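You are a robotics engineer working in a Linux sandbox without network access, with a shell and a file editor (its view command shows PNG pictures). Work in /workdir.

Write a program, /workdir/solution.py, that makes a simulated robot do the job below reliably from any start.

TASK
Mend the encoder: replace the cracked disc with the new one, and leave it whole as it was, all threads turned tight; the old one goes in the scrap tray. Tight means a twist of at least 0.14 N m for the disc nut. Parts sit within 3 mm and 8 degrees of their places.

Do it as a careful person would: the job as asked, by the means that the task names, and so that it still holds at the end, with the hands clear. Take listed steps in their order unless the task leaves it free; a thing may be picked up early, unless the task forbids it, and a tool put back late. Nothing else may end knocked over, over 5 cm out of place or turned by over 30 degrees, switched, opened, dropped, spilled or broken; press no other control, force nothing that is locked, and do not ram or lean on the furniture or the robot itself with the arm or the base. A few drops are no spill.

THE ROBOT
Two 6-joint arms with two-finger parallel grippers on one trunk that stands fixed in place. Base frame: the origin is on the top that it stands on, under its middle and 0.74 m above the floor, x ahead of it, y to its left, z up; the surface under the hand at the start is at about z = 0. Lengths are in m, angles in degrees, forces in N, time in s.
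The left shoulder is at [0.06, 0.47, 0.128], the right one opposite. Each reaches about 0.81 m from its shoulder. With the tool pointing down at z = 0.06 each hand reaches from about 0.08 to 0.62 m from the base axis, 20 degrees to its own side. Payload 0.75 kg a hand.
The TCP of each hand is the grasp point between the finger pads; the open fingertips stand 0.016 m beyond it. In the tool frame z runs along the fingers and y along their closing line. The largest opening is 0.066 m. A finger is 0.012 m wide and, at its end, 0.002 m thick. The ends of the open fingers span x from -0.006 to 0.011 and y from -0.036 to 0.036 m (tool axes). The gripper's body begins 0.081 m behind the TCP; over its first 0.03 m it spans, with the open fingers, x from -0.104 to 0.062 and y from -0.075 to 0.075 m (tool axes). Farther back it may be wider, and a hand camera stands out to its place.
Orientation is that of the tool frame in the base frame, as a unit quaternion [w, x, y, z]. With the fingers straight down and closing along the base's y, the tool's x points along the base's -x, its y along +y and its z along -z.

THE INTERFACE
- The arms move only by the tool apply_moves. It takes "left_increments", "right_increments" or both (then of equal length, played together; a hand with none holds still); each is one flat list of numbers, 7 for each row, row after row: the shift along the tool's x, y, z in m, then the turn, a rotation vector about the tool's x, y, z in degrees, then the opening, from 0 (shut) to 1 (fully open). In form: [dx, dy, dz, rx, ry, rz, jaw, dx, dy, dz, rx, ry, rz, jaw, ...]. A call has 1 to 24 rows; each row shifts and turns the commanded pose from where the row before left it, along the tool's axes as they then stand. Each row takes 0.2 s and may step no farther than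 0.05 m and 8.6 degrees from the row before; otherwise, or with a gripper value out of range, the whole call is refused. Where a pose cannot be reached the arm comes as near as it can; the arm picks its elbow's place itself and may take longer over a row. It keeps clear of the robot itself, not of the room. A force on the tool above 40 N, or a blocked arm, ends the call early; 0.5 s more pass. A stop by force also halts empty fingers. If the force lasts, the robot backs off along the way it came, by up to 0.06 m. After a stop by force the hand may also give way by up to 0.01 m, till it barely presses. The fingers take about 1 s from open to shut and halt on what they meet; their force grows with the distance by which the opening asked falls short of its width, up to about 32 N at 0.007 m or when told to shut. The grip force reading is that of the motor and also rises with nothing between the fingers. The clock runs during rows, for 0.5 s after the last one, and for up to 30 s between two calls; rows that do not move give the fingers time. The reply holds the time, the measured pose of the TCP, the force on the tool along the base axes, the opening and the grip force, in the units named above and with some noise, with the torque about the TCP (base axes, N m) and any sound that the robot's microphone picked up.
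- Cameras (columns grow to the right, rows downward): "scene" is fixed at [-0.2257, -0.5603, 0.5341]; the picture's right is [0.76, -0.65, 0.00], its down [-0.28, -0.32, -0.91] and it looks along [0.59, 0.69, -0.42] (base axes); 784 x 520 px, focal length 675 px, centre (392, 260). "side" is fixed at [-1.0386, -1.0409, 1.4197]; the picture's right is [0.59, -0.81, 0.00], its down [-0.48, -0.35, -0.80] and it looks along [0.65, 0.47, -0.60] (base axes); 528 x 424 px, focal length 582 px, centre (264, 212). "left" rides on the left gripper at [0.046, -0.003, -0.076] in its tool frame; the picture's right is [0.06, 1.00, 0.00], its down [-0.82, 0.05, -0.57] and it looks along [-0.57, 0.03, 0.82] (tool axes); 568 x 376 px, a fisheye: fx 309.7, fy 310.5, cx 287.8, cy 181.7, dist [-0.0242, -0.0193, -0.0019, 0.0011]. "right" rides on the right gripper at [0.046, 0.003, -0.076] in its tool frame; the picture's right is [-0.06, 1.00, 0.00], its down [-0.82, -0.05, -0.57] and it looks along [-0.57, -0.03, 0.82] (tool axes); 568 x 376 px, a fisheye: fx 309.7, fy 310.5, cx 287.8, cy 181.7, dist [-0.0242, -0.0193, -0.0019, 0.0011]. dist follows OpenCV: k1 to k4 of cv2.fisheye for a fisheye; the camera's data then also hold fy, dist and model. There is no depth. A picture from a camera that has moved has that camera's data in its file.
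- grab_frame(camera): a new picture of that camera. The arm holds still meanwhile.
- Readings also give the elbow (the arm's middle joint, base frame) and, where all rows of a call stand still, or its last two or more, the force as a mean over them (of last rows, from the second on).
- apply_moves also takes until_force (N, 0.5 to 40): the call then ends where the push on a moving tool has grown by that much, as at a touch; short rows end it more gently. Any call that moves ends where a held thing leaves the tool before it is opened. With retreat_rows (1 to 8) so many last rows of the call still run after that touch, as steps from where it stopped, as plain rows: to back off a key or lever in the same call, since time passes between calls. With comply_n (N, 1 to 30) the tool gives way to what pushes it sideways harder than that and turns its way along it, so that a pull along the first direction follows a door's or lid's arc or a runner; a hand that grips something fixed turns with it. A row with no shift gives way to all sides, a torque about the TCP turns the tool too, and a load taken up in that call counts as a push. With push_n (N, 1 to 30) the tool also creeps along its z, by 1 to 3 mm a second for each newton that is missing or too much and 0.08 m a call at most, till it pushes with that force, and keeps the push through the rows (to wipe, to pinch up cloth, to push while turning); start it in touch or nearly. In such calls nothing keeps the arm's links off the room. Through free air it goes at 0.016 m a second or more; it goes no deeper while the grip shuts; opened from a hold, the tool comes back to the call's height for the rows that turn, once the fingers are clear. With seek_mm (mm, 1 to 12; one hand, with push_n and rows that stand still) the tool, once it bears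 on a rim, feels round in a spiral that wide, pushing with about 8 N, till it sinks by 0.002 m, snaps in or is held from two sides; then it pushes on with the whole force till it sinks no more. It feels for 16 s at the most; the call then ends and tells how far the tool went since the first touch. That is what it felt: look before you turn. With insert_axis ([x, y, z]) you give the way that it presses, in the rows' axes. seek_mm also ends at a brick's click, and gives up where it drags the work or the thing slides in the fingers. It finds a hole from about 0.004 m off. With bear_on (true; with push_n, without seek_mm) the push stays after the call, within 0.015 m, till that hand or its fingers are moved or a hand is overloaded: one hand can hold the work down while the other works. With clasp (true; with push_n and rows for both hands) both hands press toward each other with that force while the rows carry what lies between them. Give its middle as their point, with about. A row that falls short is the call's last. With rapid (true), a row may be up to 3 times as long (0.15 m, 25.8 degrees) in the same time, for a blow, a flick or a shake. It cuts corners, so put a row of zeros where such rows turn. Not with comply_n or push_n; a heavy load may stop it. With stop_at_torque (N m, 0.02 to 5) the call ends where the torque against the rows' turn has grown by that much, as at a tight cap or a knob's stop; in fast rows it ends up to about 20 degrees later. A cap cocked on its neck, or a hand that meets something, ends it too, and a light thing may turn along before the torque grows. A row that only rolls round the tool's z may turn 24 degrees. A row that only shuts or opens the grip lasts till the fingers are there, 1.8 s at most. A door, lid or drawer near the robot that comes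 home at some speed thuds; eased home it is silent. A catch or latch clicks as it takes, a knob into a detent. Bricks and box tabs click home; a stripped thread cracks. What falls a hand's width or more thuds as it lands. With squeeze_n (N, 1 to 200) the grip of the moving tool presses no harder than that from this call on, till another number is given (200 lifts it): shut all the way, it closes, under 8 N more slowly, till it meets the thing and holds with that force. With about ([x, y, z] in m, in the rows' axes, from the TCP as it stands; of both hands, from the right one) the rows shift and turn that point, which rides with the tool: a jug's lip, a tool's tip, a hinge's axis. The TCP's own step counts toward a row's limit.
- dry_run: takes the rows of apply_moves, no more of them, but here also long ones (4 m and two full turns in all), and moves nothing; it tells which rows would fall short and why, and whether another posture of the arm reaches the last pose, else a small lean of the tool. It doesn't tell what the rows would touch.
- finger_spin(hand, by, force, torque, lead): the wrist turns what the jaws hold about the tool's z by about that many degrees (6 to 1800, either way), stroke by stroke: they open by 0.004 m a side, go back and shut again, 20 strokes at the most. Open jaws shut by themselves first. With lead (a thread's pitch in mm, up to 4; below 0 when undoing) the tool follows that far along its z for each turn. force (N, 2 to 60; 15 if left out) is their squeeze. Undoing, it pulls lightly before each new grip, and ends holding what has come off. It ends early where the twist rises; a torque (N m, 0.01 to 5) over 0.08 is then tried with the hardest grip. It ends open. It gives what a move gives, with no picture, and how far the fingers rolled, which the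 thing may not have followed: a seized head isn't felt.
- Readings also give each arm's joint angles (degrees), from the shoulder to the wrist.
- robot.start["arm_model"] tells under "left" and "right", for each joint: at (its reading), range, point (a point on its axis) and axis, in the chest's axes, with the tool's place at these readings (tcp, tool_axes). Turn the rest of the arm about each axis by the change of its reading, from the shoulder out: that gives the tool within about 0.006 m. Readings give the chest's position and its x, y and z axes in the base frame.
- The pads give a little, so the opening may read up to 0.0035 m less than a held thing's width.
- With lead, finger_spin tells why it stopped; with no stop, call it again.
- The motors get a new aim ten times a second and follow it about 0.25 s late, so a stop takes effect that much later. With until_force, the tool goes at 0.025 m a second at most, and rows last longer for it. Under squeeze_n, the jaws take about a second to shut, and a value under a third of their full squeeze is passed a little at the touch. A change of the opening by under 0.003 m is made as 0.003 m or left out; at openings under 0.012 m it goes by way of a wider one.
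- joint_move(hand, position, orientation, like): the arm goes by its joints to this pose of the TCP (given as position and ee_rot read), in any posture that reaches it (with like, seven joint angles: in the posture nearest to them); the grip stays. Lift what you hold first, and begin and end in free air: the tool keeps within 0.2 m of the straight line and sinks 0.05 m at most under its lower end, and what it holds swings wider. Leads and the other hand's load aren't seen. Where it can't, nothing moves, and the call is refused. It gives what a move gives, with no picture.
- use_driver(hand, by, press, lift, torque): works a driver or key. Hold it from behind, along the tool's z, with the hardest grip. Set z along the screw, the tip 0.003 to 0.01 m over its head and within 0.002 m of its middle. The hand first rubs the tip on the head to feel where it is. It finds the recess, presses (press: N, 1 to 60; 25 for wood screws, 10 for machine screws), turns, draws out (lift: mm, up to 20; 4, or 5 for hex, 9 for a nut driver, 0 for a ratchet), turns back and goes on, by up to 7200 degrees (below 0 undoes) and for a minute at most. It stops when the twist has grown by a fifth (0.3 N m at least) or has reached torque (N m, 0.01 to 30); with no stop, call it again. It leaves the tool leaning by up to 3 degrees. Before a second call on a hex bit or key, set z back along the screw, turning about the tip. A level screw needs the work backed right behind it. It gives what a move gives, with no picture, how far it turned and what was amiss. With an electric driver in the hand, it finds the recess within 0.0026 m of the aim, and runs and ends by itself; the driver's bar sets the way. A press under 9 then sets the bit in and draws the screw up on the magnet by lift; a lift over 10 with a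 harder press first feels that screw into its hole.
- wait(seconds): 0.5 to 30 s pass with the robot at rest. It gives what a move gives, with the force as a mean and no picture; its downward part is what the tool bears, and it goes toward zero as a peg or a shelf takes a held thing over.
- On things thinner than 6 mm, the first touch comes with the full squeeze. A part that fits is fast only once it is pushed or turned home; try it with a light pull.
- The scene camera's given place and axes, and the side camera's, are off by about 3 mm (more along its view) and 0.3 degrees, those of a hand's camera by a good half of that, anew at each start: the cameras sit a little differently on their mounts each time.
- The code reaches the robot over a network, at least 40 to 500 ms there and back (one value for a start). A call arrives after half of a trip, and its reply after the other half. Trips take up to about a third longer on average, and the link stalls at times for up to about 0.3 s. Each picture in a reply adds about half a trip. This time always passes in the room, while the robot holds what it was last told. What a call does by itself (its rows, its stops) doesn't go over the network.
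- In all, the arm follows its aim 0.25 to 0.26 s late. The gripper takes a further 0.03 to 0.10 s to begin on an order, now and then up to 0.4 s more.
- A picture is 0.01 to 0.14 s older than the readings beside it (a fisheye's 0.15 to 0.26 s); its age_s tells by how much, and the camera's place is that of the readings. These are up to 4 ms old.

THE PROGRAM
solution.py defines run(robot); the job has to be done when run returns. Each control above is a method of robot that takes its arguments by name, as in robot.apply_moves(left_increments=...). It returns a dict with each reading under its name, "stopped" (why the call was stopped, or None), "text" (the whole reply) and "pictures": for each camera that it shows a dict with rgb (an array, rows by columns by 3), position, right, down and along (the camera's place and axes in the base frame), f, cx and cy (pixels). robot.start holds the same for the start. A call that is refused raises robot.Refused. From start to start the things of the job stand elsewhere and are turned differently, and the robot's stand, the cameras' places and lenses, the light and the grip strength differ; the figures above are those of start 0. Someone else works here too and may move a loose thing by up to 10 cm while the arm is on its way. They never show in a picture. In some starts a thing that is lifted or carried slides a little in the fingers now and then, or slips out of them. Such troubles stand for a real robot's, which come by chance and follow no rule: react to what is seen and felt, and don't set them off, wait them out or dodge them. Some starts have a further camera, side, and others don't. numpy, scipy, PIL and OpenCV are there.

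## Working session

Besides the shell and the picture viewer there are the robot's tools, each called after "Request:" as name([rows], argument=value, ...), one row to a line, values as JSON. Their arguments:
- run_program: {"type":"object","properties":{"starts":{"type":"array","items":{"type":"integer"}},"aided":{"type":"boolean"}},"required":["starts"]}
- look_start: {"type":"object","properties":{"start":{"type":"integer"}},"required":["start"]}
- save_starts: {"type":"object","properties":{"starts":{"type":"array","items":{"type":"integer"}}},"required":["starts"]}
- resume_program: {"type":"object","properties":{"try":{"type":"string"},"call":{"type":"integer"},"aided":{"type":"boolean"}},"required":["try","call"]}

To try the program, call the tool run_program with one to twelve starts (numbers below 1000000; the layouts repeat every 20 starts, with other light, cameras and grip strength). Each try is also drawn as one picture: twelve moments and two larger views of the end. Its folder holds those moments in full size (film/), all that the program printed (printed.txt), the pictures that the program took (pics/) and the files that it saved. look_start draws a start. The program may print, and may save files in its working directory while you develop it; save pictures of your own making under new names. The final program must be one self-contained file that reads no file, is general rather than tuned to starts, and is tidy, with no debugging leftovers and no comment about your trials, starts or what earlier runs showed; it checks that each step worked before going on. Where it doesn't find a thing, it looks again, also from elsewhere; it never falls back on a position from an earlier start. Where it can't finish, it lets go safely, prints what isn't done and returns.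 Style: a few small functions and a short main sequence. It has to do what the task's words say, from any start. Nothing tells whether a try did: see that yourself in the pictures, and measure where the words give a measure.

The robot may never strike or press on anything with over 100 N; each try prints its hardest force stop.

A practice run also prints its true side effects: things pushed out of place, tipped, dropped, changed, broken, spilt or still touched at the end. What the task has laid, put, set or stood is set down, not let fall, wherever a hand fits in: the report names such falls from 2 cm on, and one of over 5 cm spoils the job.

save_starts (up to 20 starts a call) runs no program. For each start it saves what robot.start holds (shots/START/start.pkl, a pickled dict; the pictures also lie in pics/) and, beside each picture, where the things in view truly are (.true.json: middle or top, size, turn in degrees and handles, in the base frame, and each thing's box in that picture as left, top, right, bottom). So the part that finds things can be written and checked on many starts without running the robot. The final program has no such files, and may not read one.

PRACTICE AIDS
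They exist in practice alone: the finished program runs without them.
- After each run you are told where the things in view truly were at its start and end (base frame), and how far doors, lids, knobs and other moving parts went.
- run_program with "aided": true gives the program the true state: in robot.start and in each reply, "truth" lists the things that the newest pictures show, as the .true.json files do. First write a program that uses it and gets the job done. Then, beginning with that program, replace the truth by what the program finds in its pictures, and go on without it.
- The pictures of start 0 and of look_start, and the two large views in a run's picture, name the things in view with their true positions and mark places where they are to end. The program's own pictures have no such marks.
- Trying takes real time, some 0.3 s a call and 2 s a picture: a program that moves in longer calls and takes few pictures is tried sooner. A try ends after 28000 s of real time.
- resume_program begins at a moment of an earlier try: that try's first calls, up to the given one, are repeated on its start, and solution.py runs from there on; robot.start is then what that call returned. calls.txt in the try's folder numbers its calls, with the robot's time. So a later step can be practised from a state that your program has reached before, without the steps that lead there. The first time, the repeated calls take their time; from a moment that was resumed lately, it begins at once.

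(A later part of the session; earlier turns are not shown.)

View /tmp/a.png

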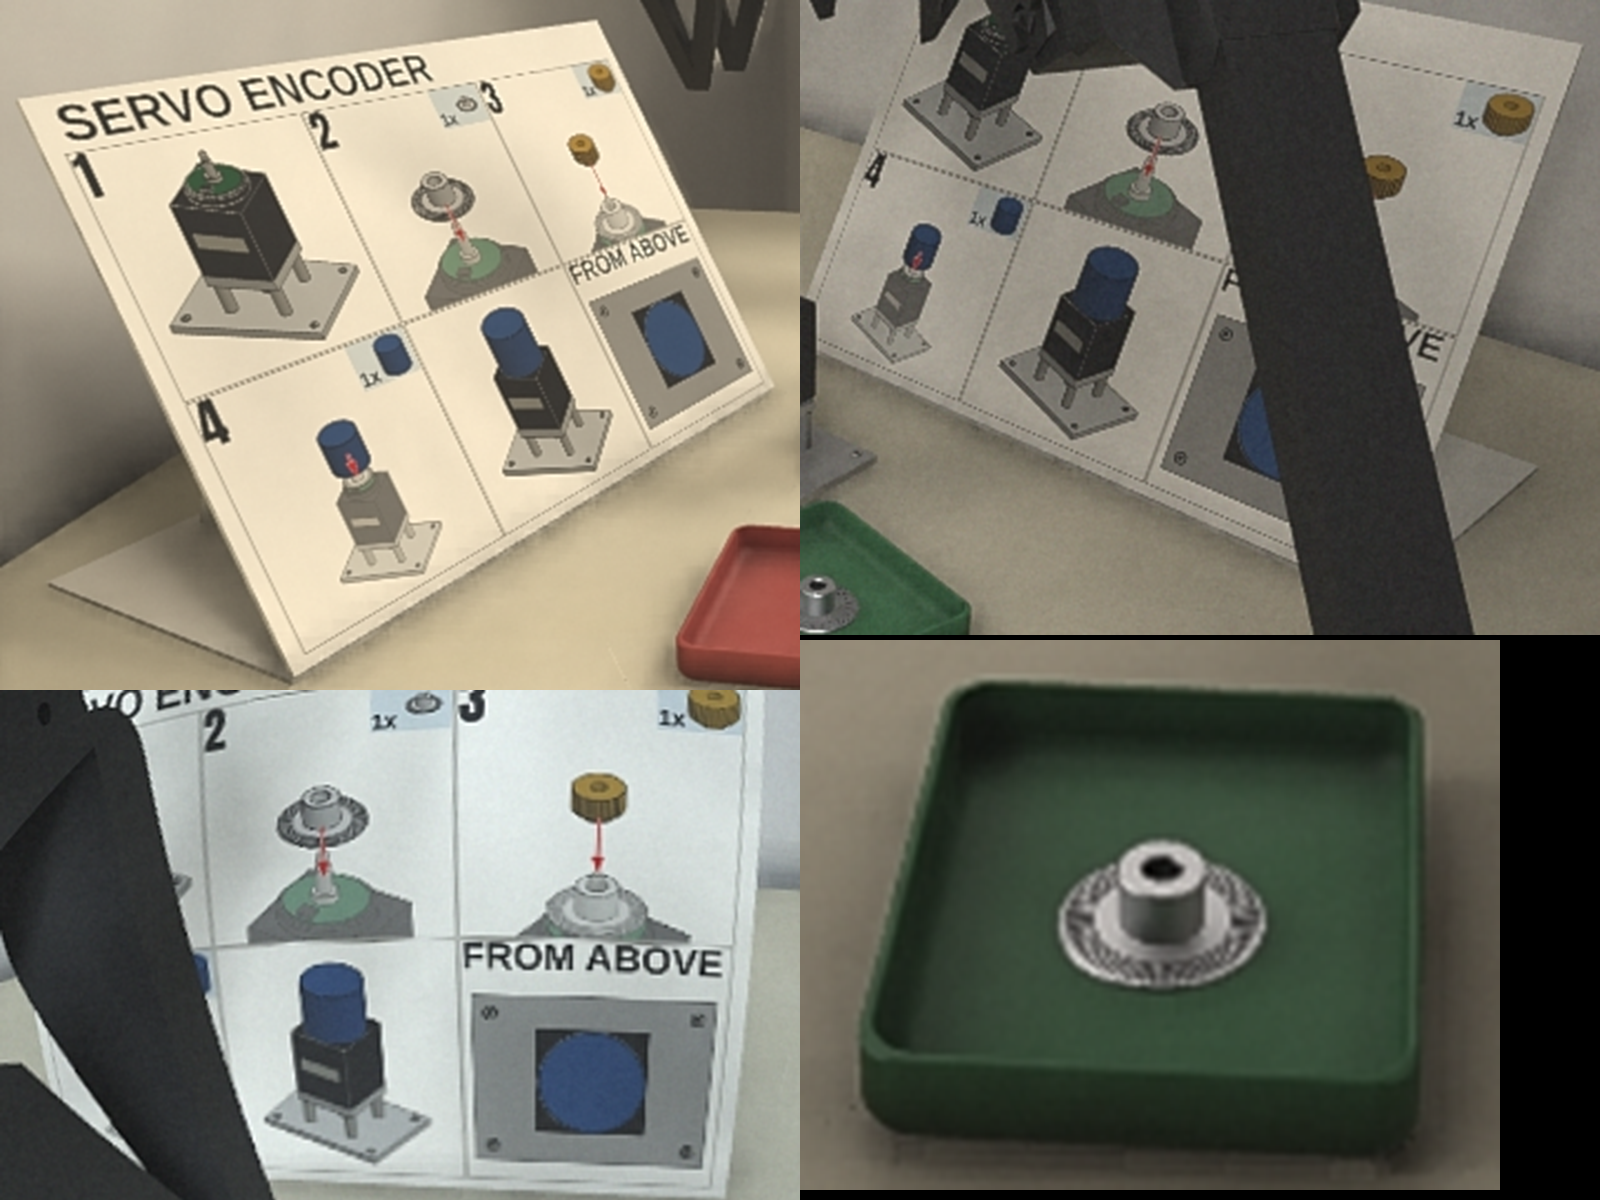

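View /tmp/b.png

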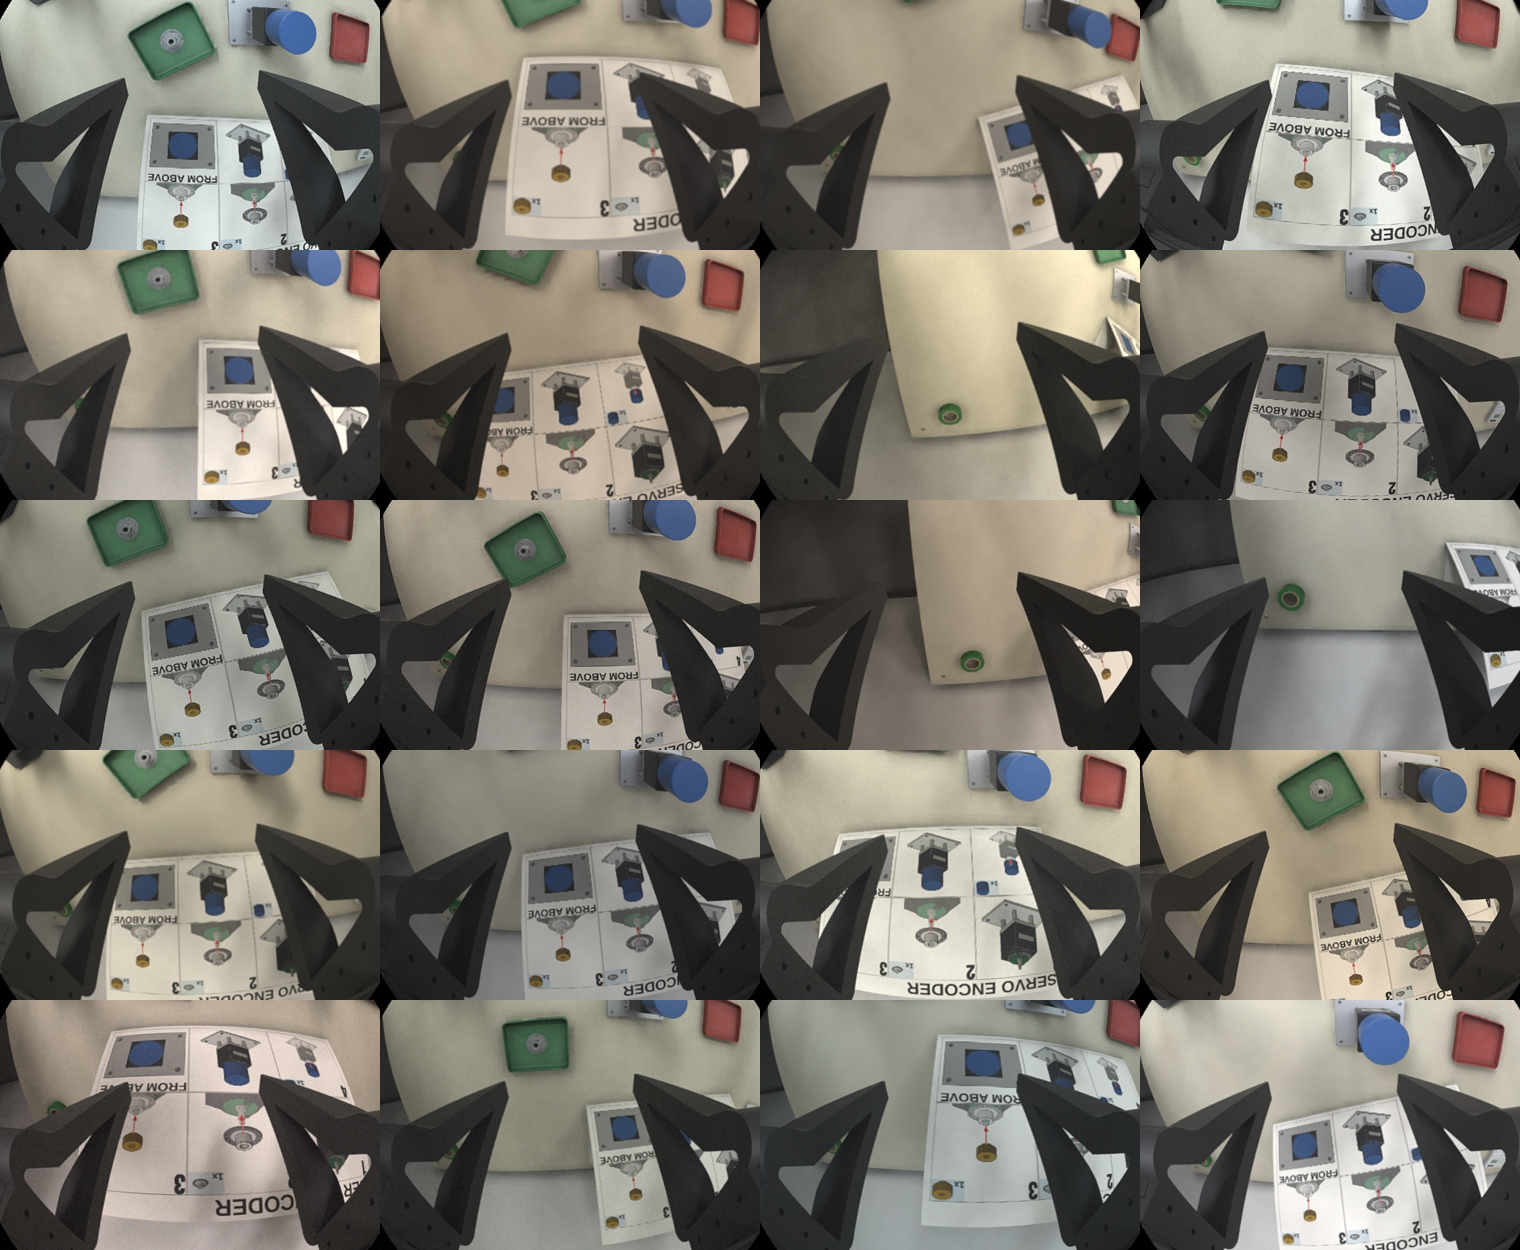

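```bash
mkdir -p /workdir/dev && cd /workdir/dev && cat > base.py <<'EOF'
import numpy as np, cv2, pickle, time
from scipy.spatial.transform import Rotation as Rot

def quat_R(q): return Rot.from_quat([q[1], q[2], q[3], q[0]]).as_matrix()
def down(yaw=0.0):
    return Rot.from_euler('z', yaw, degrees=True).as_matrix() @ np.diag([-1.0, 1.0, -1.0])

class Arm:
    def __init__(s, robot, hand):
        s.robot, s.hand = robot, hand
        s.take(robot.start)
        s.cp, s.cR = s.p.copy(), s.R.copy()
        s.jaw = min(1.0, s.gap / 0.066)
    def take(s, r):
        s.r = r
        s.p = np.array(r[s.hand + '_position']); s.R = quat_R(r[s.hand + '_ee_rot'])
        s.gap = r[s.hand + '_finger_gap']; s.F = np.array(r[s.hand + '_wrist_force'])
        return r
    def show(s, tag=''):
        r = s.r; h = s.hand
        e = Rot.from_matrix(s.R @ s.cR.T).as_rotvec(degrees=True)
        print(f"{tag} t={r['clock']:.1f} p={np.round(s.p*1000,1)} p-cmd={np.round((s.p-s.cp)*1000,1)} rot={np.round(e,2)} F={s.F} T={r[h+'_wrist_torque']} gap={s.gap*1000:.1f} g={r[h+'_grasp_force']} stop={r['stopped']} pics={list(r.get('pictures',{}))}")
    def go(s, p, R=None, jaw=None, step=0.03, settle=0, **kw):
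        p = np.array(p, float); R = s.cR if R is None else R
        if jaw is not None: s.jaw = jaw
        rv = Rot.from_matrix(s.cR.T @ R).as_rotvec(degrees=True)
        n = max(1, int(np.ceil(max(np.linalg.norm(p - s.cp) / step, np.linalg.norm(rv) / 8.0))))
        rows = []; Rk = s.cR
        for k in range(n):
            rows.append([*(Rk.T @ (p - s.cp) / n), *(rv / n), s.jaw])
            Rk = Rk @ Rot.from_rotvec(rv / n, degrees=True).as_matrix()
        rows += [[0, 0, 0, 0, 0, 0, s.jaw]] * settle
        for k in range(0, len(rows), 24):
            s.take(s.robot.apply_moves(**{s.hand + '_increments': [float(v) for row in rows[k:k + 24] for v in row]}, **kw))
        s.cp, s.cR = p, R
        return s.r
EOF
cat > e1.py <<'EOF'
def run(robot):
    a = Arm(robot, 'right')
    print(robot.start.get('truth'))
    t=time.time()
    r=a.go([0.275, -0.07, 0.26], down()); a.show('above'); print(r['text']); print(time.time()-t)
    r=robot.grab_frame(camera='right'); print(r['text']); print(r.keys()); a.take(r); a.show('frame')
    r=a.go(a.cp); a.show('zero')
    r=a.go(a.cp); a.show('zero')
    r=a.go([0.275, -0.07, 0.20], down()); a.show('above'); robot.grab_frame(camera='right')
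    for d in (1,1,1,1,1,-1,-1,-1,-1,-1):
        a.go(a.cp+[d*0.001,0,0]); a.show('dx')
    for d in (1,1,1,1,1,-1,-1,-1,-1,-1):
        a.go(a.cp+[0,d*0.001,0]); a.show('dy')
    for d in (1,1,1,1,1,-1,-1,-1,-1,-1):
        a.go(a.cp+[0,0,d*0.001]); a.show('dz')
    a.go([0.305, -0.232, 0.2]); a.show('')
    a.go([0.305, -0.232, 0.06]); a.show(''); robot.grab_frame(camera='right')
    a.go([0.28, -0.232, 0.05]); a.show(''); robot.grab_frame(camera='right')
    a.go([0.28, -0.232, 0.05], jaw=0); a.show(''); r=robot.grab_frame(camera='right')
    print(r.get('truth'))
    print(robot.dry_run(right_increments=[0,0.5,0,0,0,0,1])['text'])
EOF
cat base.py e1.py > ../solution.py
```

```text
(no output)
```

Request:
run_program(starts=[0], aided=true)

```text
start 0: the program crashed; ended at 2 s after 2 calls; force stops 0; side effects: none; picture: runs/002_start0/film.png
truly, at the start (base frame, m): new disc middle [0.305, -0.232, 0.011], turned -68.0 degrees; encoder cover middle [0.275, -0.07, 0.123], turned -90.0 degrees; scrap top [0.285, 0.16, 0.004], turned -90.0 degrees; spares tray middle [0.305, -0.232, 0.01], turned -68.0 degrees; scrap tray middle [0.285, 0.16, 0.01], turned -90.0 degrees; leaflet middle [0.575, -0.102, 0.133], turned -97.0 degrees
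truly, at the end (base frame, m): new disc middle [0.305, -0.232, 0.011], turned -68.0 degrees; encoder cover middle [0.275, -0.07, 0.123], turned -90.0 degrees; scrap top [0.285, 0.16, 0.004], turned -90.0 degrees; scrap tray middle [0.285, 0.16, 0.01], turned -90.0 degrees; spares tray middle [0.305, -0.232, 0.01], turned -68.0 degrees; leaflet middle [0.575, -0.102, 0.133], turned -97.0 degrees
[{'name': 'new disc', 'centre': [0.305, -0.232, 0.011], 'size': [0.042, 0.042, 0.014], 'yaw': -68.0, 'tilt': 0, 'foot_top_z': [0.004, 0.018]}, {'name': 'encoder cover', 'centre': [0.275, -0.07, 0.123], 'size': [0.055, 0.055, 0.046], 'yaw': -90.0, 'tilt': 0, 'foot_top_z': [0.1, 0.146]}, {'name': 'scrap', 'top': [0.285, 0.16, 0.004], 'size': [0.119, 0.099], 'yaw': -90.0}, {'name': 'spares tray', 'centre': [0.305, -0.232, 0.01], 'size': [0.125, 0.105, 0.02], 'yaw': -68.0, 'tilt': 0, 'foot_top_z': [0.0, 0.02]}, {'name': 'scrap tray', 'centre': [0.285, 0.16, 0.01], 'size': [0.125, 0.105, 0.02], 'yaw': -90.0, 'tilt': 0, 'foot_top_z': [0.0, 0.02]}, {'name': 'leaflet', 'centre': [0.575, -0.102, 0.133], 'size': [0.42, 0.193, 0.265], 'yaw': -97.0, 'tilt': 0, 'foot_top_z': [0.0, 0.265]}]
above t=1.6 p=[274.8 -71.6 262. ] p-cmd=[-0.2 -1.6  2. ] rot=[-0.11 -0.23 -0.11] F=[-4.  -9.7 -6.2] T=[0.09, -0.05, 0.04] gap=65.9 g=0.1 stop=None pics=[]
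clock: 1.6
left_position: [0.2754, 0.092, 0.2908]
left_ee_rot: [-0.003, 0.001, 1.0, 0.006]
left_wrist_force: [-1.9, 2.0, -3.5]
left_wrist_torque: [-0.15, -0.15, 0.04]
left_finger_gap: 0.0659
left_grasp_force: 0.1
left_joint angles: [60.3, 19.1, 0.0, 51.7, 0.0, 110.0, 60.2]
left_elbow: [0.136, 0.3358, 0.392]
right_position: [0.2748, -0.0716, 0.262]
right_ee_rot: [0.002, 0.001, 1.0, -0.001]
right_wrist_force: [-4.0, -9.7, -6.2]
right_wrist_torque: [0.09, -0.05, 0.04]
right_finger_gap: 0.0659
right_grasp_force: 0.1
right_joint angles: [61.8, 20.8, 0.0, 54.8, -0.2, 104.4, 61.8]
right_elbow: [0.1371, -0.3269, 0.387]
right joints allow a turn about the tool's z of: [110.0, -230.0]
chest position: [-0.0001, -0.0, 0.128]
chest axes: [[1.0, 0.0, 0.0], [0.0, 1.0, 0.0], [0.0, 0.0, 1.0]]
1.31242036819458
taken
dict_keys(['stopped', 'text', 'taken', 'truth', 'pictures'])
Traceback (most recent call last):
  File "solution.py", line 42, in run
    r=robot.grab_frame(camera='right'); print(r['text']); print(r.keys()); a.take(r); a.show('frame')
                                                                           ~~~~~~^^^
  File "solution.py", line 16, in take
    s.p = np.array(r[s.hand + '_position']); s.R = quat_R(r[s.hand + '_ee_rot'])
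                   ~^^^^^^^^^^^^^^^^^^^^^^
KeyError: 'right_position'
```

```bash
cd /workdir/dev && sed -i "s/ a.take(r); a.show('frame')//" e1.py && cat base.py e1.py > ../solution.py; ls -R ../runs | head -30; cat ../runs/002_start0/calls.txt
```

```text
../runs:
002_start0

../runs/002_start0:
calls.txt
film
film.png
pics
printed.txt
solution.py

../runs/002_start0/film:
00_0s.png
01_0s.png
02_0s.png
03_0s.png
04_0s.png
05_0s.png
06_2s.png
07_2s.png
08_2s.png
09_2s.png
10_2s.png
11_2s.png

../runs/002_start0/pics:
000_left.json
000_left.png
000_right.json
000_right.png
1 1.6 s apply_moves
2 1.6 s grab_frame
```

Request:
run_program(starts=[0], aided=true)

```text
start 0: the program ran to its end; ended at 34 s after 44 calls; force stops 0; side effects: none; picture: runs/003_start0/film.png
truly, at the start (base frame, m): new disc middle [0.305, -0.232, 0.011], turned -68.0 degrees; encoder cover middle [0.275, -0.07, 0.123], turned -90.0 degrees; scrap top [0.285, 0.16, 0.004], turned -90.0 degrees; spares tray middle [0.305, -0.232, 0.01], turned -68.0 degrees; scrap tray middle [0.285, 0.16, 0.01], turned -90.0 degrees; leaflet middle [0.575, -0.102, 0.133], turned -97.0 degrees
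truly, at the end (base frame, m): new disc middle [0.305, -0.232, 0.011], turned -68.0 degrees; encoder cover middle [0.275, -0.07, 0.123], turned -90.0 degrees; scrap top [0.285, 0.16, 0.004], turned -90.0 degrees; spares tray middle [0.305, -0.232, 0.01], turned -68.0 degrees; scrap tray middle [0.285, 0.16, 0.01], turned -90.0 degrees; leaflet middle [0.575, -0.102, 0.133], turned -97.0 degrees
gap=65.9 g=0.0 stop=None pics=[]
dz t=23.6 p=[275.  -69.2 192. ] p-cmd=[  0.    0.8 -13. ] rot=[-1.72  0.46 -0.23] F=[-0.6 -0.8 -4.2] T=[0.17, -0.05, -0.04] gap=65.9 g=0.0 stop=None pics=[]
dz t=24.3 p=[275.2 -69.3 192.3] p-cmd=[  0.2   0.7 -11.7] rot=[-1.72  0.46 -0.34] F=[ 0.   0.5 -2.1] T=[0.08, -0.02, -0.04] gap=65.9 g=0.1 stop=None pics=[]
dz t=25.1 p=[275.2 -69.3 192.6] p-cmd=[  0.2   0.7 -10.4] rot=[-1.72  0.46 -0.34] F=[ 1.9  4.1 -0.2] T=[-0.06, 0.07, -0.04] gap=65.9 g=0.1 stop=None pics=[]
dz t=25.9 p=[275.4 -69.1 192.7] p-cmd=[ 0.4  0.9 -9.3] rot=[-1.6   0.46 -0.34] F=[2.9 5.2 1.3] T=[-0.12, 0.1, -0.02] gap=65.9 g=0.1 stop=None pics=[]
dz t=26.6 p=[275.6 -68.6 192.8] p-cmd=[ 0.6  1.4 -8.2] rot=[-1.38  0.34 -0.34] F=[3.6 6.9 1.3] T=[-0.13, 0.08, -0.02] gap=65.9 g=0.2 stop=None pics=[]
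dz t=27.4 p=[275.8 -68.3 192.8] p-cmd=[ 0.8  1.7 -7.2] rot=[-1.26  0.34 -0.34] F=[1.5 5.7 2. ] T=[-0.16, 0.05, -0.01] gap=65.9 g=0.1 stop=None pics=[]
 t=29.2 p=[ 307.9 -229.2  196.5] p-cmd=[ 2.9  2.8 -3.5] rot=[-0.69  0.57  0.  ] F=[5.5 4.4 1.9] T=[-0.11, 0.09, 0.0] gap=65.9 g=0.1 stop=None pics=[]
 t=30.8 p=[ 307.1 -231.5   68. ] p-cmd=[2.1 0.5 8. ] rot=[ 0.46 -0.69  0.  ] F=[0.2 1.6 2.7] T=[-0.11, 0.04, 0.01] gap=65.9 g=0.0 stop=None pics=[]
 t=31.6 p=[ 282.3 -233.8   46.7] p-cmd=[ 2.3 -1.8 -3.3] rot=[-0.57  0.34  0.11] F=[ 4.8  5.  -1.1] T=[-0.11, 0.08, 0.05] gap=65.9 g=0.2 stop=None pics=[]
 t=33.3 p=[ 281.2 -234.2   46.3] p-cmd=[ 1.2 -2.2 -3.7] rot=[-0.57  0.34  0.23] F=[ 4.7  4.1 -2. ] T=[0.05, -0.05, -0.02] gap=0.0 g=21.8 stop=None pics=[]
[{'name': 'new disc', 'centre': [0.305, -0.232, 0.011], 'size': [0.042, 0.042, 0.014], 'yaw': -68.0, 'tilt': 0, 'foot_top_z': [0.004, 0.018]}, {'name': 'encoder cover', 'centre': [0.275, -0.07, 0.123], 'size': [0.055, 0.055, 0.046], 'yaw': -90.0, 'tilt': 0, 'foot_top_z': [0.1, 0.146]}, {'name': 'scrap', 'top': [0.285, 0.16, 0.004], 'size': [0.119, 0.099], 'yaw': -90.0}, {'name': 'spares tray', 'centre': [0.305, -0.232, 0.01], 'size': [0.125, 0.105, 0.02], 'yaw': -68.0, 'tilt': 0, 'foot_top_z': [0.0, 0.02]}, {'name': 'scrap tray', 'centre': [0.285, 0.16, 0.01], 'size': [0.125, 0.105, 0.02], 'yaw': -90.0, 'tilt': 0, 'foot_top_z': [0.0, 0.02]}, {'name': 'leaflet', 'centre': [0.575, -0.102, 0.133], 'size': [0.42, 0.193, 0.265], 'yaw': -97.0, 'tilt': 0, 'foot_top_z': [0.0, 0.265]}]
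right hand would fall short: row 1 (row 1: the arm is stretched; short by 0.189 m and 0.0 degrees; no clear posture reaches the last pose from here)
```

```bash
cd /workdir; grep -E "^(above|zero|dx|dy|dz)" runs/003_start0/printed.txt | cut -c1-130; ls runs/003_start0/pics; cat > dev/mont.py <<'EOF'
import sys
from PIL import Image, ImageDraw
# usage: mont.py out cols scale [crop l,t,r,b|-] files...
out, cols, sc, crop = sys.argv[1], int(sys.argv[2]), float(sys.argv[3]), sys.argv[4]
ims=[]
for f in sys.argv[5:]:
    im=Image.open(f).convert('RGB')
    if crop!='-': im=im.crop(tuple(int(v) for v in crop.split(',')))
    im=im.resize((int(im.width*sc),int(im.height*sc)),Image.LANCZOS)
    ImageDraw.Draw(im).text((3,3),'/'.join(f.split('/')[-3:]).replace('/pics',''),fill=(255,255,0))
    ims.append(im)
w=max(i.width for i in ims);h=max(i.height for i in ims)
W=Image.new('RGB',(w*cols,h*((len(ims)+cols-1)//cols)))
for k,i in enumerate(ims): W.paste(i,((k%cols)*w,(k//cols)*h))
W.save(out)
EOF
python3 dev/mont.py /tmp/a.png 2 1.3 - $(ls runs/003_start0/pics/*_right.png | tail -4)
```

```text
above t=1.6 p=[274.8 -71.7 261.7] p-cmd=[-0.2 -1.7  1.7] rot=[-0.23 -0.23 -0.11] F=[-4.  -9.8 -6.3] T=[0.09, -0.05, 0.04] gap=65.9
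zero t=2.5 p=[275.3 -70.6 261.7] p-cmd=[ 0.3 -0.6  1.7] rot=[-0.11 -0.23 -0.11] F=[ -4.  -10.6  -6.7] T=[0.16, 0.01, 0.03] gap=65.
zero t=3.2 p=[275.3 -70.5 261.8] p-cmd=[ 0.3 -0.5  1.8] rot=[-0.11 -0.34 -0.11] F=[ -4.  -10.   -5.3] T=[0.16, -0.08, 0.01] gap=65
above t=4.2 p=[277.1 -66.8 193.6] p-cmd=[ 2.1  3.2 -6.4] rot=[-1.26  0.46 -0.11] F=[5.2 8.4 2.4] T=[-0.1, 0.11, 0.02] gap=65.9 g=0
dx t=5.1 p=[276.9 -66.8 191.9] p-cmd=[ 0.9  3.2 -8.1] rot=[-1.38  0.46 -0.11] F=[4.6 8.2 2. ] T=[-0.14, 0.09, 0.0] gap=65.9 g=0.1 
dx t=5.8 p=[277.4 -67.2 191.9] p-cmd=[ 0.4  2.8 -8.1] rot=[-1.26  0.46 -0.23] F=[5.1 8.5 3. ] T=[-0.12, 0.12, -0.02] gap=65.9 g=0.
dx t=6.6 p=[278.3 -67.6 192. ] p-cmd=[ 0.3  2.4 -8. ] rot=[-1.26  0.34 -0.34] F=[1.9 4.4 0.4] T=[-0.08, 0.07, -0.02] gap=65.9 g=0.
dx t=7.4 p=[279.  -67.9 191.9] p-cmd=[ 0.   2.1 -8.1] rot=[-1.26  0.34 -0.34] F=[2.6 6.1 1.6] T=[-0.1, 0.11, -0.01] gap=65.9 g=0.0
dx t=8.2 p=[279.8 -68.3 192.1] p-cmd=[-0.2  1.7 -7.9] rot=[-1.26  0.34 -0.23] F=[2.1 5.7 1.6] T=[-0.14, 0.06, -0.02] gap=65.9 g=0.
dx t=8.9 p=[280.1 -68.4 192.2] p-cmd=[ 1.1  1.6 -7.8] rot=[-1.15  0.34 -0.23] F=[3.9 7.4 2.4] T=[-0.18, 0.08, 0.01] gap=65.9 g=0.0
dx t=9.7 p=[280.1 -68.5 192.2] p-cmd=[ 2.1  1.5 -7.8] rot=[-1.15  0.34 -0.23] F=[ 2.6  3.5 -0.4] T=[0.03, 0.02, -0.01] gap=65.9 g=
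dx t=10.5 p=[279.7 -68.4 192.2] p-cmd=[ 2.7  1.6 -7.8] rot=[-1.15  0.34 -0.23] F=[5.7 6.7 2.2] T=[-0.02, 0.08, 0.01] gap=65.9 g=0.
dx t=11.2 p=[279.1 -68.5 192. ] p-cmd=[ 3.1  1.5 -8. ] rot=[-1.15  0.34 -0.11] F=[5.  7.5 2.7] T=[-0.05, 0.04, -0.01] gap=65.9 g=0
dx t=12.0 p=[277.7 -68.6 190.3] p-cmd=[ 2.7  1.4 -9.7] rot=[-1.49  0.46 -0.23] F=[5.5 9.4 2.1] T=[-0.14, 0.1, 0.01] gap=65.9 g=0.0
dy t=12.8 p=[277.4 -68.5 190.3] p-cmd=[ 2.4  0.5 -9.7] rot=[-1.49  0.46 -0.23] F=[3.5 6.  2.1] T=[-0.1, 0.05, 0.05] gap=65.9 g=0.1
dy t=13.5 p=[276.7 -68.1 190.7] p-cmd=[ 1.7 -0.1 -9.3] rot=[-1.49  0.34 -0.23] F=[2.5 3.2 0.6] T=[-0.08, 0.09, 0.04] gap=65.9 g=0.
dy t=14.3 p=[275.8 -67.7 190.9] p-cmd=[ 0.8 -0.7 -9.1] rot=[-1.38  0.46 -0.23] F=[-0.5  0.4 -2. ] T=[0.0, -0.02, 0.05] gap=65.9 g=
dy t=15.1 p=[276.1 -66.7 192.4] p-cmd=[ 1.1 -0.7 -7.6] rot=[-1.15  0.34 -0.23] F=[-1.1 -4.8 -3.6] T=[0.11, -0.02, 0.01] gap=65.9 g
dy t=15.8 p=[275.7 -66.1 193.3] p-cmd=[ 0.7 -1.1 -6.7] rot=[-1.15  0.23 -0.11] F=[-2.6 -4.6 -3.7] T=[0.15, -0.09, 0.03] gap=65.9 g
dy t=16.6 p=[275.7 -65.9 193.6] p-cmd=[ 0.7  0.1 -6.4] rot=[-1.03  0.23 -0.11] F=[-1.3 -3.9 -3.5] T=[0.16, -0.05, 0.02] gap=65.9 g
dy t=17.4 p=[275.7 -65.9 193.8] p-cmd=[ 0.7  1.1 -6.2] rot=[-1.03  0.23 -0.11] F=[-1.5 -0.7 -1.1] T=[0.08, 0.02, 0.03] gap=65.9 g=
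dy t=18.2 p=[275.7 -65.9 193.8] p-cmd=[ 0.7  2.1 -6.2] rot=[-1.03  0.23 -0.11] F=[2.3 5.3 1.3] T=[0.01, 0.03, -0.01] gap=65.9 g=0.
dy t=18.9 p=[275.5 -66.4 193.2] p-cmd=[ 0.5  2.6 -6.8] rot=[-1.15  0.23 -0.11] F=[3.5 8.5 3.4] T=[-0.08, 0.05, -0.01] gap=65.9 g=0
dy t=19.7 p=[275.6 -67.3 191.2] p-cmd=[ 0.6  2.7 -8.8] rot=[-1.26  0.34 -0.23] F=[3.7 8.6 3. ] T=[-0.13, 0.11, -0.01] gap=65.9 g=0
dz t=20.5 p=[275.6 -67.4 191.2] p-cmd=[ 0.6  2.6 -9.8] rot=[-1.26  0.34 -0.23] F=[1.8 4.1 0.1] T=[0.12, -0.02, -0.01] gap=65.9 g=0
dz t=21.2 p=[275.6 -67.5 191.3] p-cmd=[  0.6   2.5 -10.7] rot=[-1.26  0.34 -0.23] F=[ 1.9  4.9 -0.2] T=[0.11, -0.04, -0.03] gap=65
dz t=22.0 p=[275.3 -68.1 191.5] p-cmd=[  0.3   1.9 -11.5] rot=[-1.49  0.46 -0.23] F=[ 2.2  3.2 -1.1] T=[0.17, -0.06, -0.03] gap=65
dz t=22.8 p=[275.  -69.  191.7] p-cmd=[  0.    1.  -12.3] rot=[-1.72  0.46 -0.23] F=[-0.3  0.9 -2.7] T=[0.18, -0.05, 0.0] gap=65.9
dz t=23.6 p=[275.  -69.2 192. ] p-cmd=[  0.    0.8 -13. ] rot=[-1.72  0.46 -0.23] F=[-0.6 -0.8 -4.2] T=[0.17, -0.05, -0.04] gap=65
dz t=24.3 p=[275.2 -69.3 192.3] p-cmd=[  0.2   0.7 -11.7] rot=[-1.72  0.46 -0.34] F=[ 0.   0.5 -2.1] T=[0.08, -0.02, -0.04] gap=65
dz t=25.1 p=[275.2 -69.3 192.6] p-cmd=[  0.2   0.7 -10.4] rot=[-1.72  0.46 -0.34] F=[ 1.9  4.1 -0.2] T=[-0.06, 0.07, -0.04] gap=65
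dz t=25.9 p=[275.4 -69.1 192.7] p-cmd=[ 0.4  0.9 -9.3] rot=[-1.6   0.46 -0.34] F=[2.9 5.2 1.3] T=[-0.12, 0.1, -0.02] gap=65.9 g=0.
dz t=26.6 p=[275.6 -68.6 192.8] p-cmd=[ 0.6  1.4 -8.2] rot=[-1.38  0.34 -0.34] F=[3.6 6.9 1.3] T=[-0.13, 0.08, -0.02] gap=65.9 g=0
dz t=27.4 p=[275.8 -68.3 192.8] p-cmd=[ 0.8  1.7 -7.2] rot=[-1.26  0.34 -0.34] F=[1.5 5.7 2. ] T=[-0.16, 0.05, -0.01] gap=65.9 g=0
000_left.json
000_left.png
000_right.json
000_right.png
000_scene.json
000_scene.png
000_side.json
000_side.png
002_right.json
002_right.png
006_right.json
006_right.png
044_right.json
044_right.png
046_right.json
046_right.png
049_right.json
049_right.png
```

View /tmp/a.png

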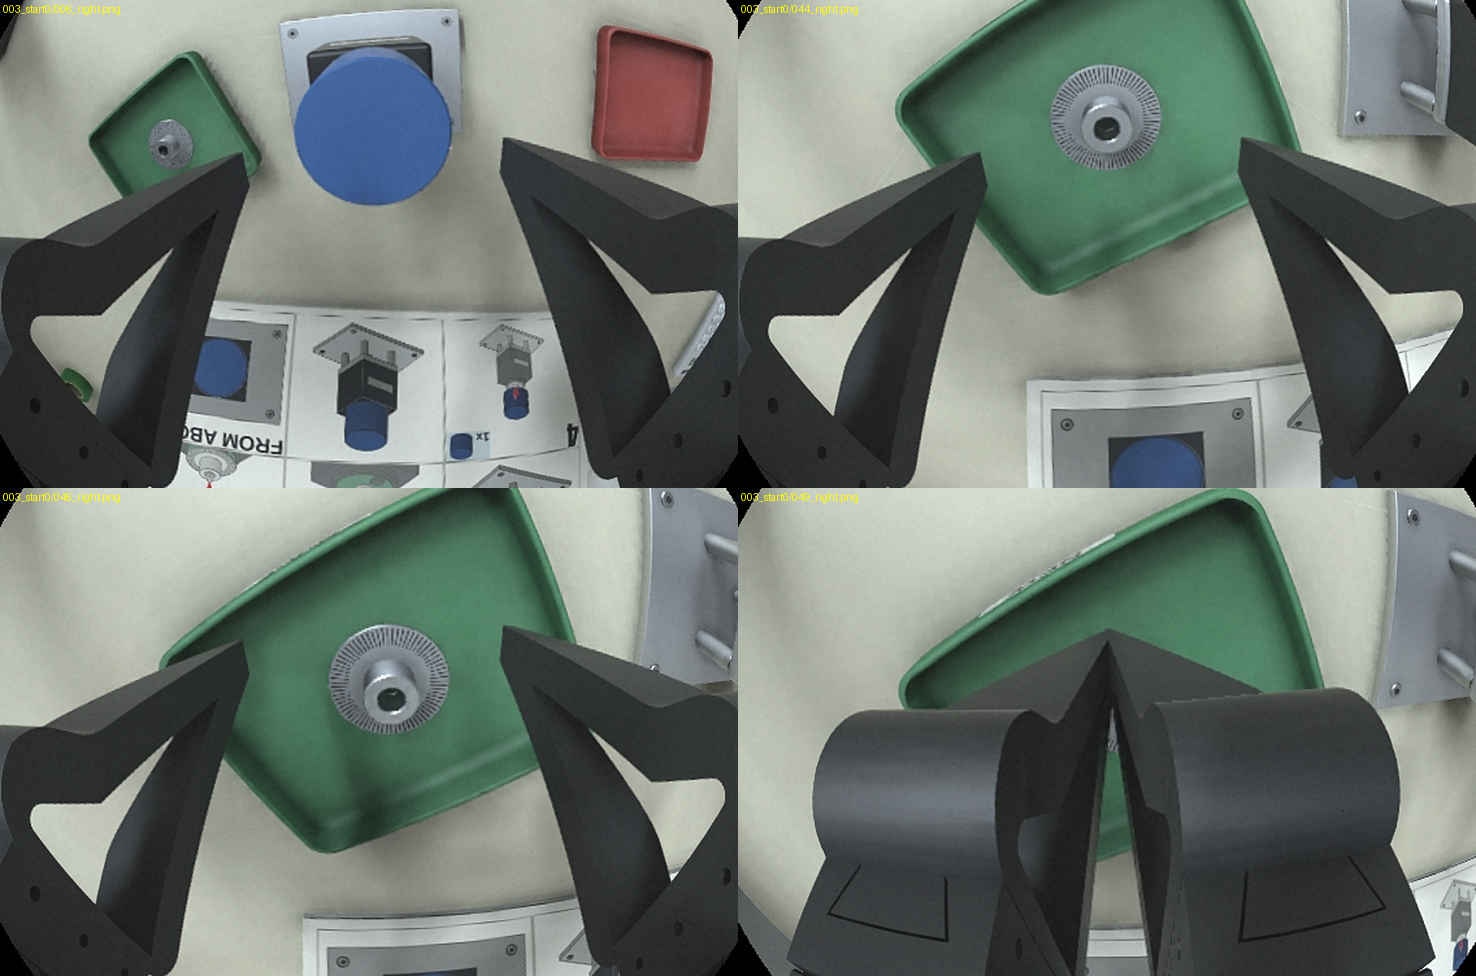

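View /tmp/a.png

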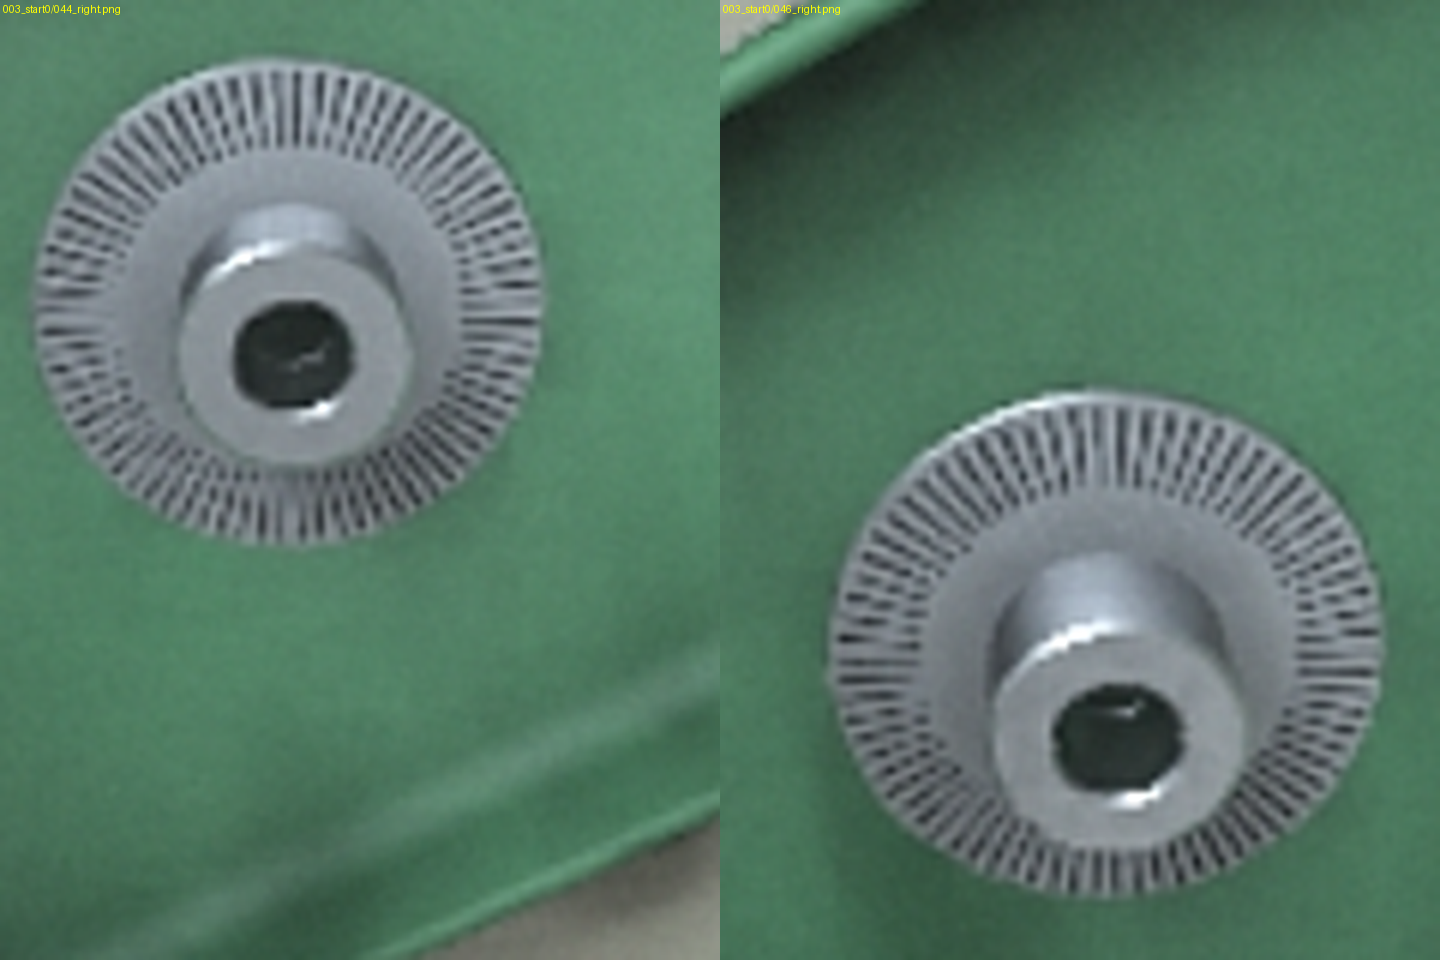

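```bash
cd /workdir/dev; cat > vis.py <<'EOF'
import numpy as np, json, cv2
from PIL import Image
from scipy.spatial.transform import Rotation as Rot
from scipy.optimize import least_squares
def load(path):
    c=json.load(open(path[:-4]+'.json')); c['rgb']=np.array(Image.open(path).convert('RGB')); return c
def camR(c): 
    M=np.array([c['right'],c['down'],c['along']]).T
    u,_,v=np.linalg.svd(M); return u@v
def proj_cam(c,X):
    X=np.atleast_2d(X)
    if 'dist' not in c: return np.c_[c['f']*X[:,0]/X[:,2]+c['cx'],c['f']*X[:,1]/X[:,2]+c['cy']]-0.5
    r=np.hypot(X[:,0],X[:,1])+1e-12; th=np.arctan2(r,X[:,2]); k=c['dist']; t2=th*th
    d=th*(1+t2*(k[0]+t2*(k[1]+t2*(k[2]+t2*k[3]))))/r
    return np.c_[c['f']*d*X[:,0]+c['cx'],c['fy']*d*X[:,1]+c['cy']]-0.5
def proj(c,X,R=None,p=None):
    R=camR(c) if R is None else R; p=np.array(c['position']) if p is None else p
    return proj_cam(c,(np.atleast_2d(X)-p)@R)
def rays_cam(c,uv):
    uv=np.atleast_2d(uv)+0.5
    x=(uv[:,0]-c['cx'])/c['f']; y=(uv[:,1]-c['cy'])/c.get('fy',c['f'])
    if 'dist' not in c:
        v=np.c_[x,y,np.ones(len(x))]; return v/np.linalg.norm(v,axis=1)[:,None]
    d=np.hypot(x,y)+1e-12; th=d.copy(); k=c['dist']
    for _ in range(12):
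        t2=th*th; th=d/(1+t2*(k[0]+t2*(k[1]+t2*(k[2]+t2*k[3]))))
    return np.c_[np.sin(th)*x/d,np.sin(th)*y/d,np.cos(th)]
def onplane(c,uv,z,R=None,p=None):
    R=camR(c) if R is None else R; p=np.array(c['position']) if p is None else p
    v=rays_cam(c,uv)@R.T; return p+v*((z-p[2])/v[:,2])[:,None]
def circ(c,r,z,n=100):
    a=np.linspace(0,2*np.pi,n); return np.c_[c[0]+r*np.cos(a),c[1]+r*np.sin(a),np.full(n,z)]
def draw(c,curves,sc=3,R=None,p=None,col=(255,0,0),im=None):
    if im is None: im=cv2.resize(c['rgb'],None,fx=sc,fy=sc,interpolation=cv2.INTER_CUBIC)
    for X in curves:
        uv=(proj(c,X,R,p)+0.5)*sc-0.5
        cv2.polylines(im,[np.round(uv*16).astype(np.int32)],False,col,1,cv2.LINE_AA,4)
    return im
EOF
python3 - <<'EOF'
from vis import *
ims=[]
for n in ('002','006','044','046'):
    c=load(f'../runs/003_start0/pics/{n}_right.png')
    ims.append(draw(c,[circ((.275,-.07),.0275,.146),circ((.275,-.07),.0275,.1),circ((.305,-.232),.021,.005),circ((.305,-.232),.009,.018)],2)[:420])
Image.fromarray(np.vstack([np.hstack([ims[0][:,100:900],ims[1][:,100:900]]),np.hstack([ims[2][:,100:900],ims[3][:,100:900]])])).save('/tmp/a.png')
EOF
```

```text
(no output)
```

View /tmp/a.png

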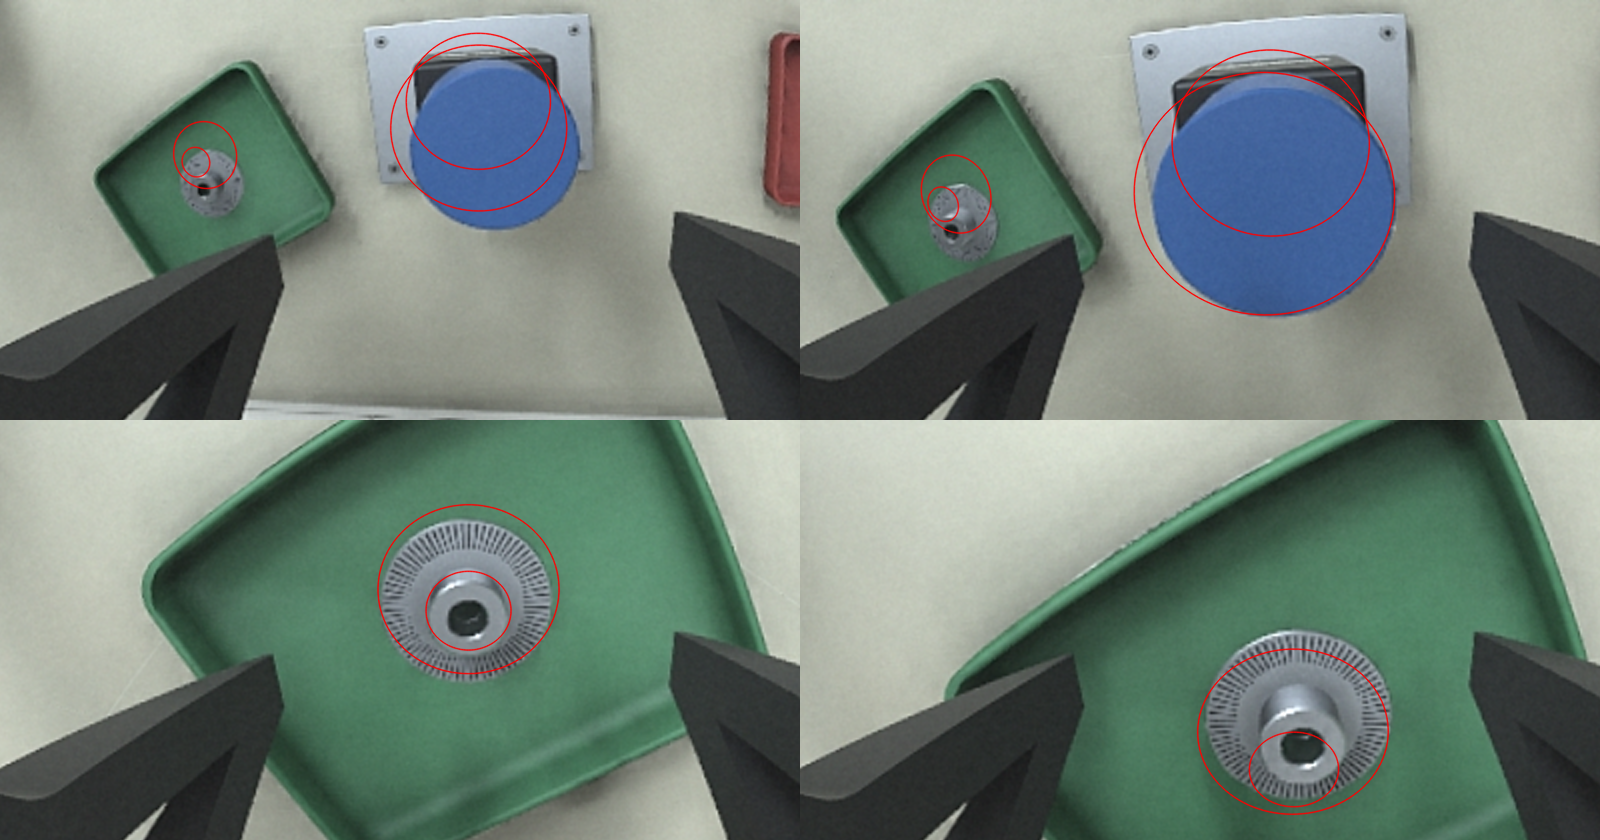

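```bash
cd /workdir/dev; cat > kin.py <<'EOF'
import numpy as np
from scipy.spatial.transform import Rotation as Rot
USED=[0,1,3,4,5,6]
class Kin:
    def __init__(s, start, hand):
        m=start['arm_model'][hand]; chest=np.array(start['chest position'])
        s.at=np.array(m['at'])[USED]; s.rng=np.array(m['range'])[USED]
        s.pt=np.array(m['point'])[USED]+chest; s.ax=np.array(m['axis'])[USED]
        s.ax/=np.linalg.norm(s.ax,axis=1)[:,None]
        s.tcp=np.array(m['tcp'])+chest; s.R0=Rot.from_matrix(np.array(m['tool_axes']).T).as_matrix()
    def fk(s,q):
        R=np.eye(3); t=np.zeros(3); A=[];P=[]
        for j in range(6):
            A.append(R@s.ax[j]); P.append(R@s.pt[j]+t)
            Rj=Rot.from_rotvec(s.ax[j]*(q[j]-s.at[j]),degrees=True).as_matrix()
            t=t+R@(s.pt[j]-Rj@s.pt[j]); R=R@Rj
        p=R@s.tcp+t; A=np.array(A); P=np.array(P)
        J=np.vstack([np.cross(A,p-P).T,A.T])*np.pi/180
        return p,R@s.R0,J
    def ik(s,p,R,q):
        q=np.array(q,float)
        for _ in range(30):
            p0,R0,J=s.fk(q)
            e=np.r_[p-p0,Rot.from_matrix(R@R0.T).as_rotvec()]
            if np.linalg.norm(e)<1e-7: break
            d=np.linalg.solve(J.T@J+1e-9*np.eye(6),J.T@e); q+=d*min(1,20/np.abs(d).max())
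        return q
EOF
cat > e2.py <<'EOF'
def run(robot):
    a = Arm(robot, 'right'); K = Kin(robot.start, 'right'); log=[]
    def rec(tag):
        qr=np.array(a.r['right_joint angles'])[USED]
        qm=K.ik(a.p,a.R,qr); qc=K.ik(a.cp,a.cR,qr)
        log.append((tag,qr,qm,qc,a.p,a.cp,a.F))
        print(tag, 'q',np.round(qm,2),'qm-qr',np.round(qm-qr,1),'qm-qc',np.round(qm-qc,2),'dp',np.round((a.p-a.cp)*1000,1), a.F)
    a.go([0.275, -0.07, 0.22], down(), settle=3); rec('base')
    q0=K.ik(a.cp,a.cR,K.at)
    for j in range(6):
        for d in (2.5,0,-2.5,0,0.5,1.0,1.5,2.0):
            q=q0.copy(); q[j]+=d; p,R,_=K.fk(q)
            a.go(p,R,step=0.006,settle=2); rec(f'j{j} {d}')
    pickle.dump(log,open('log.pkl','wb'))
EOF
cat base.py kin.py e2.py > ../solution.py
```

```text
(no output)
```

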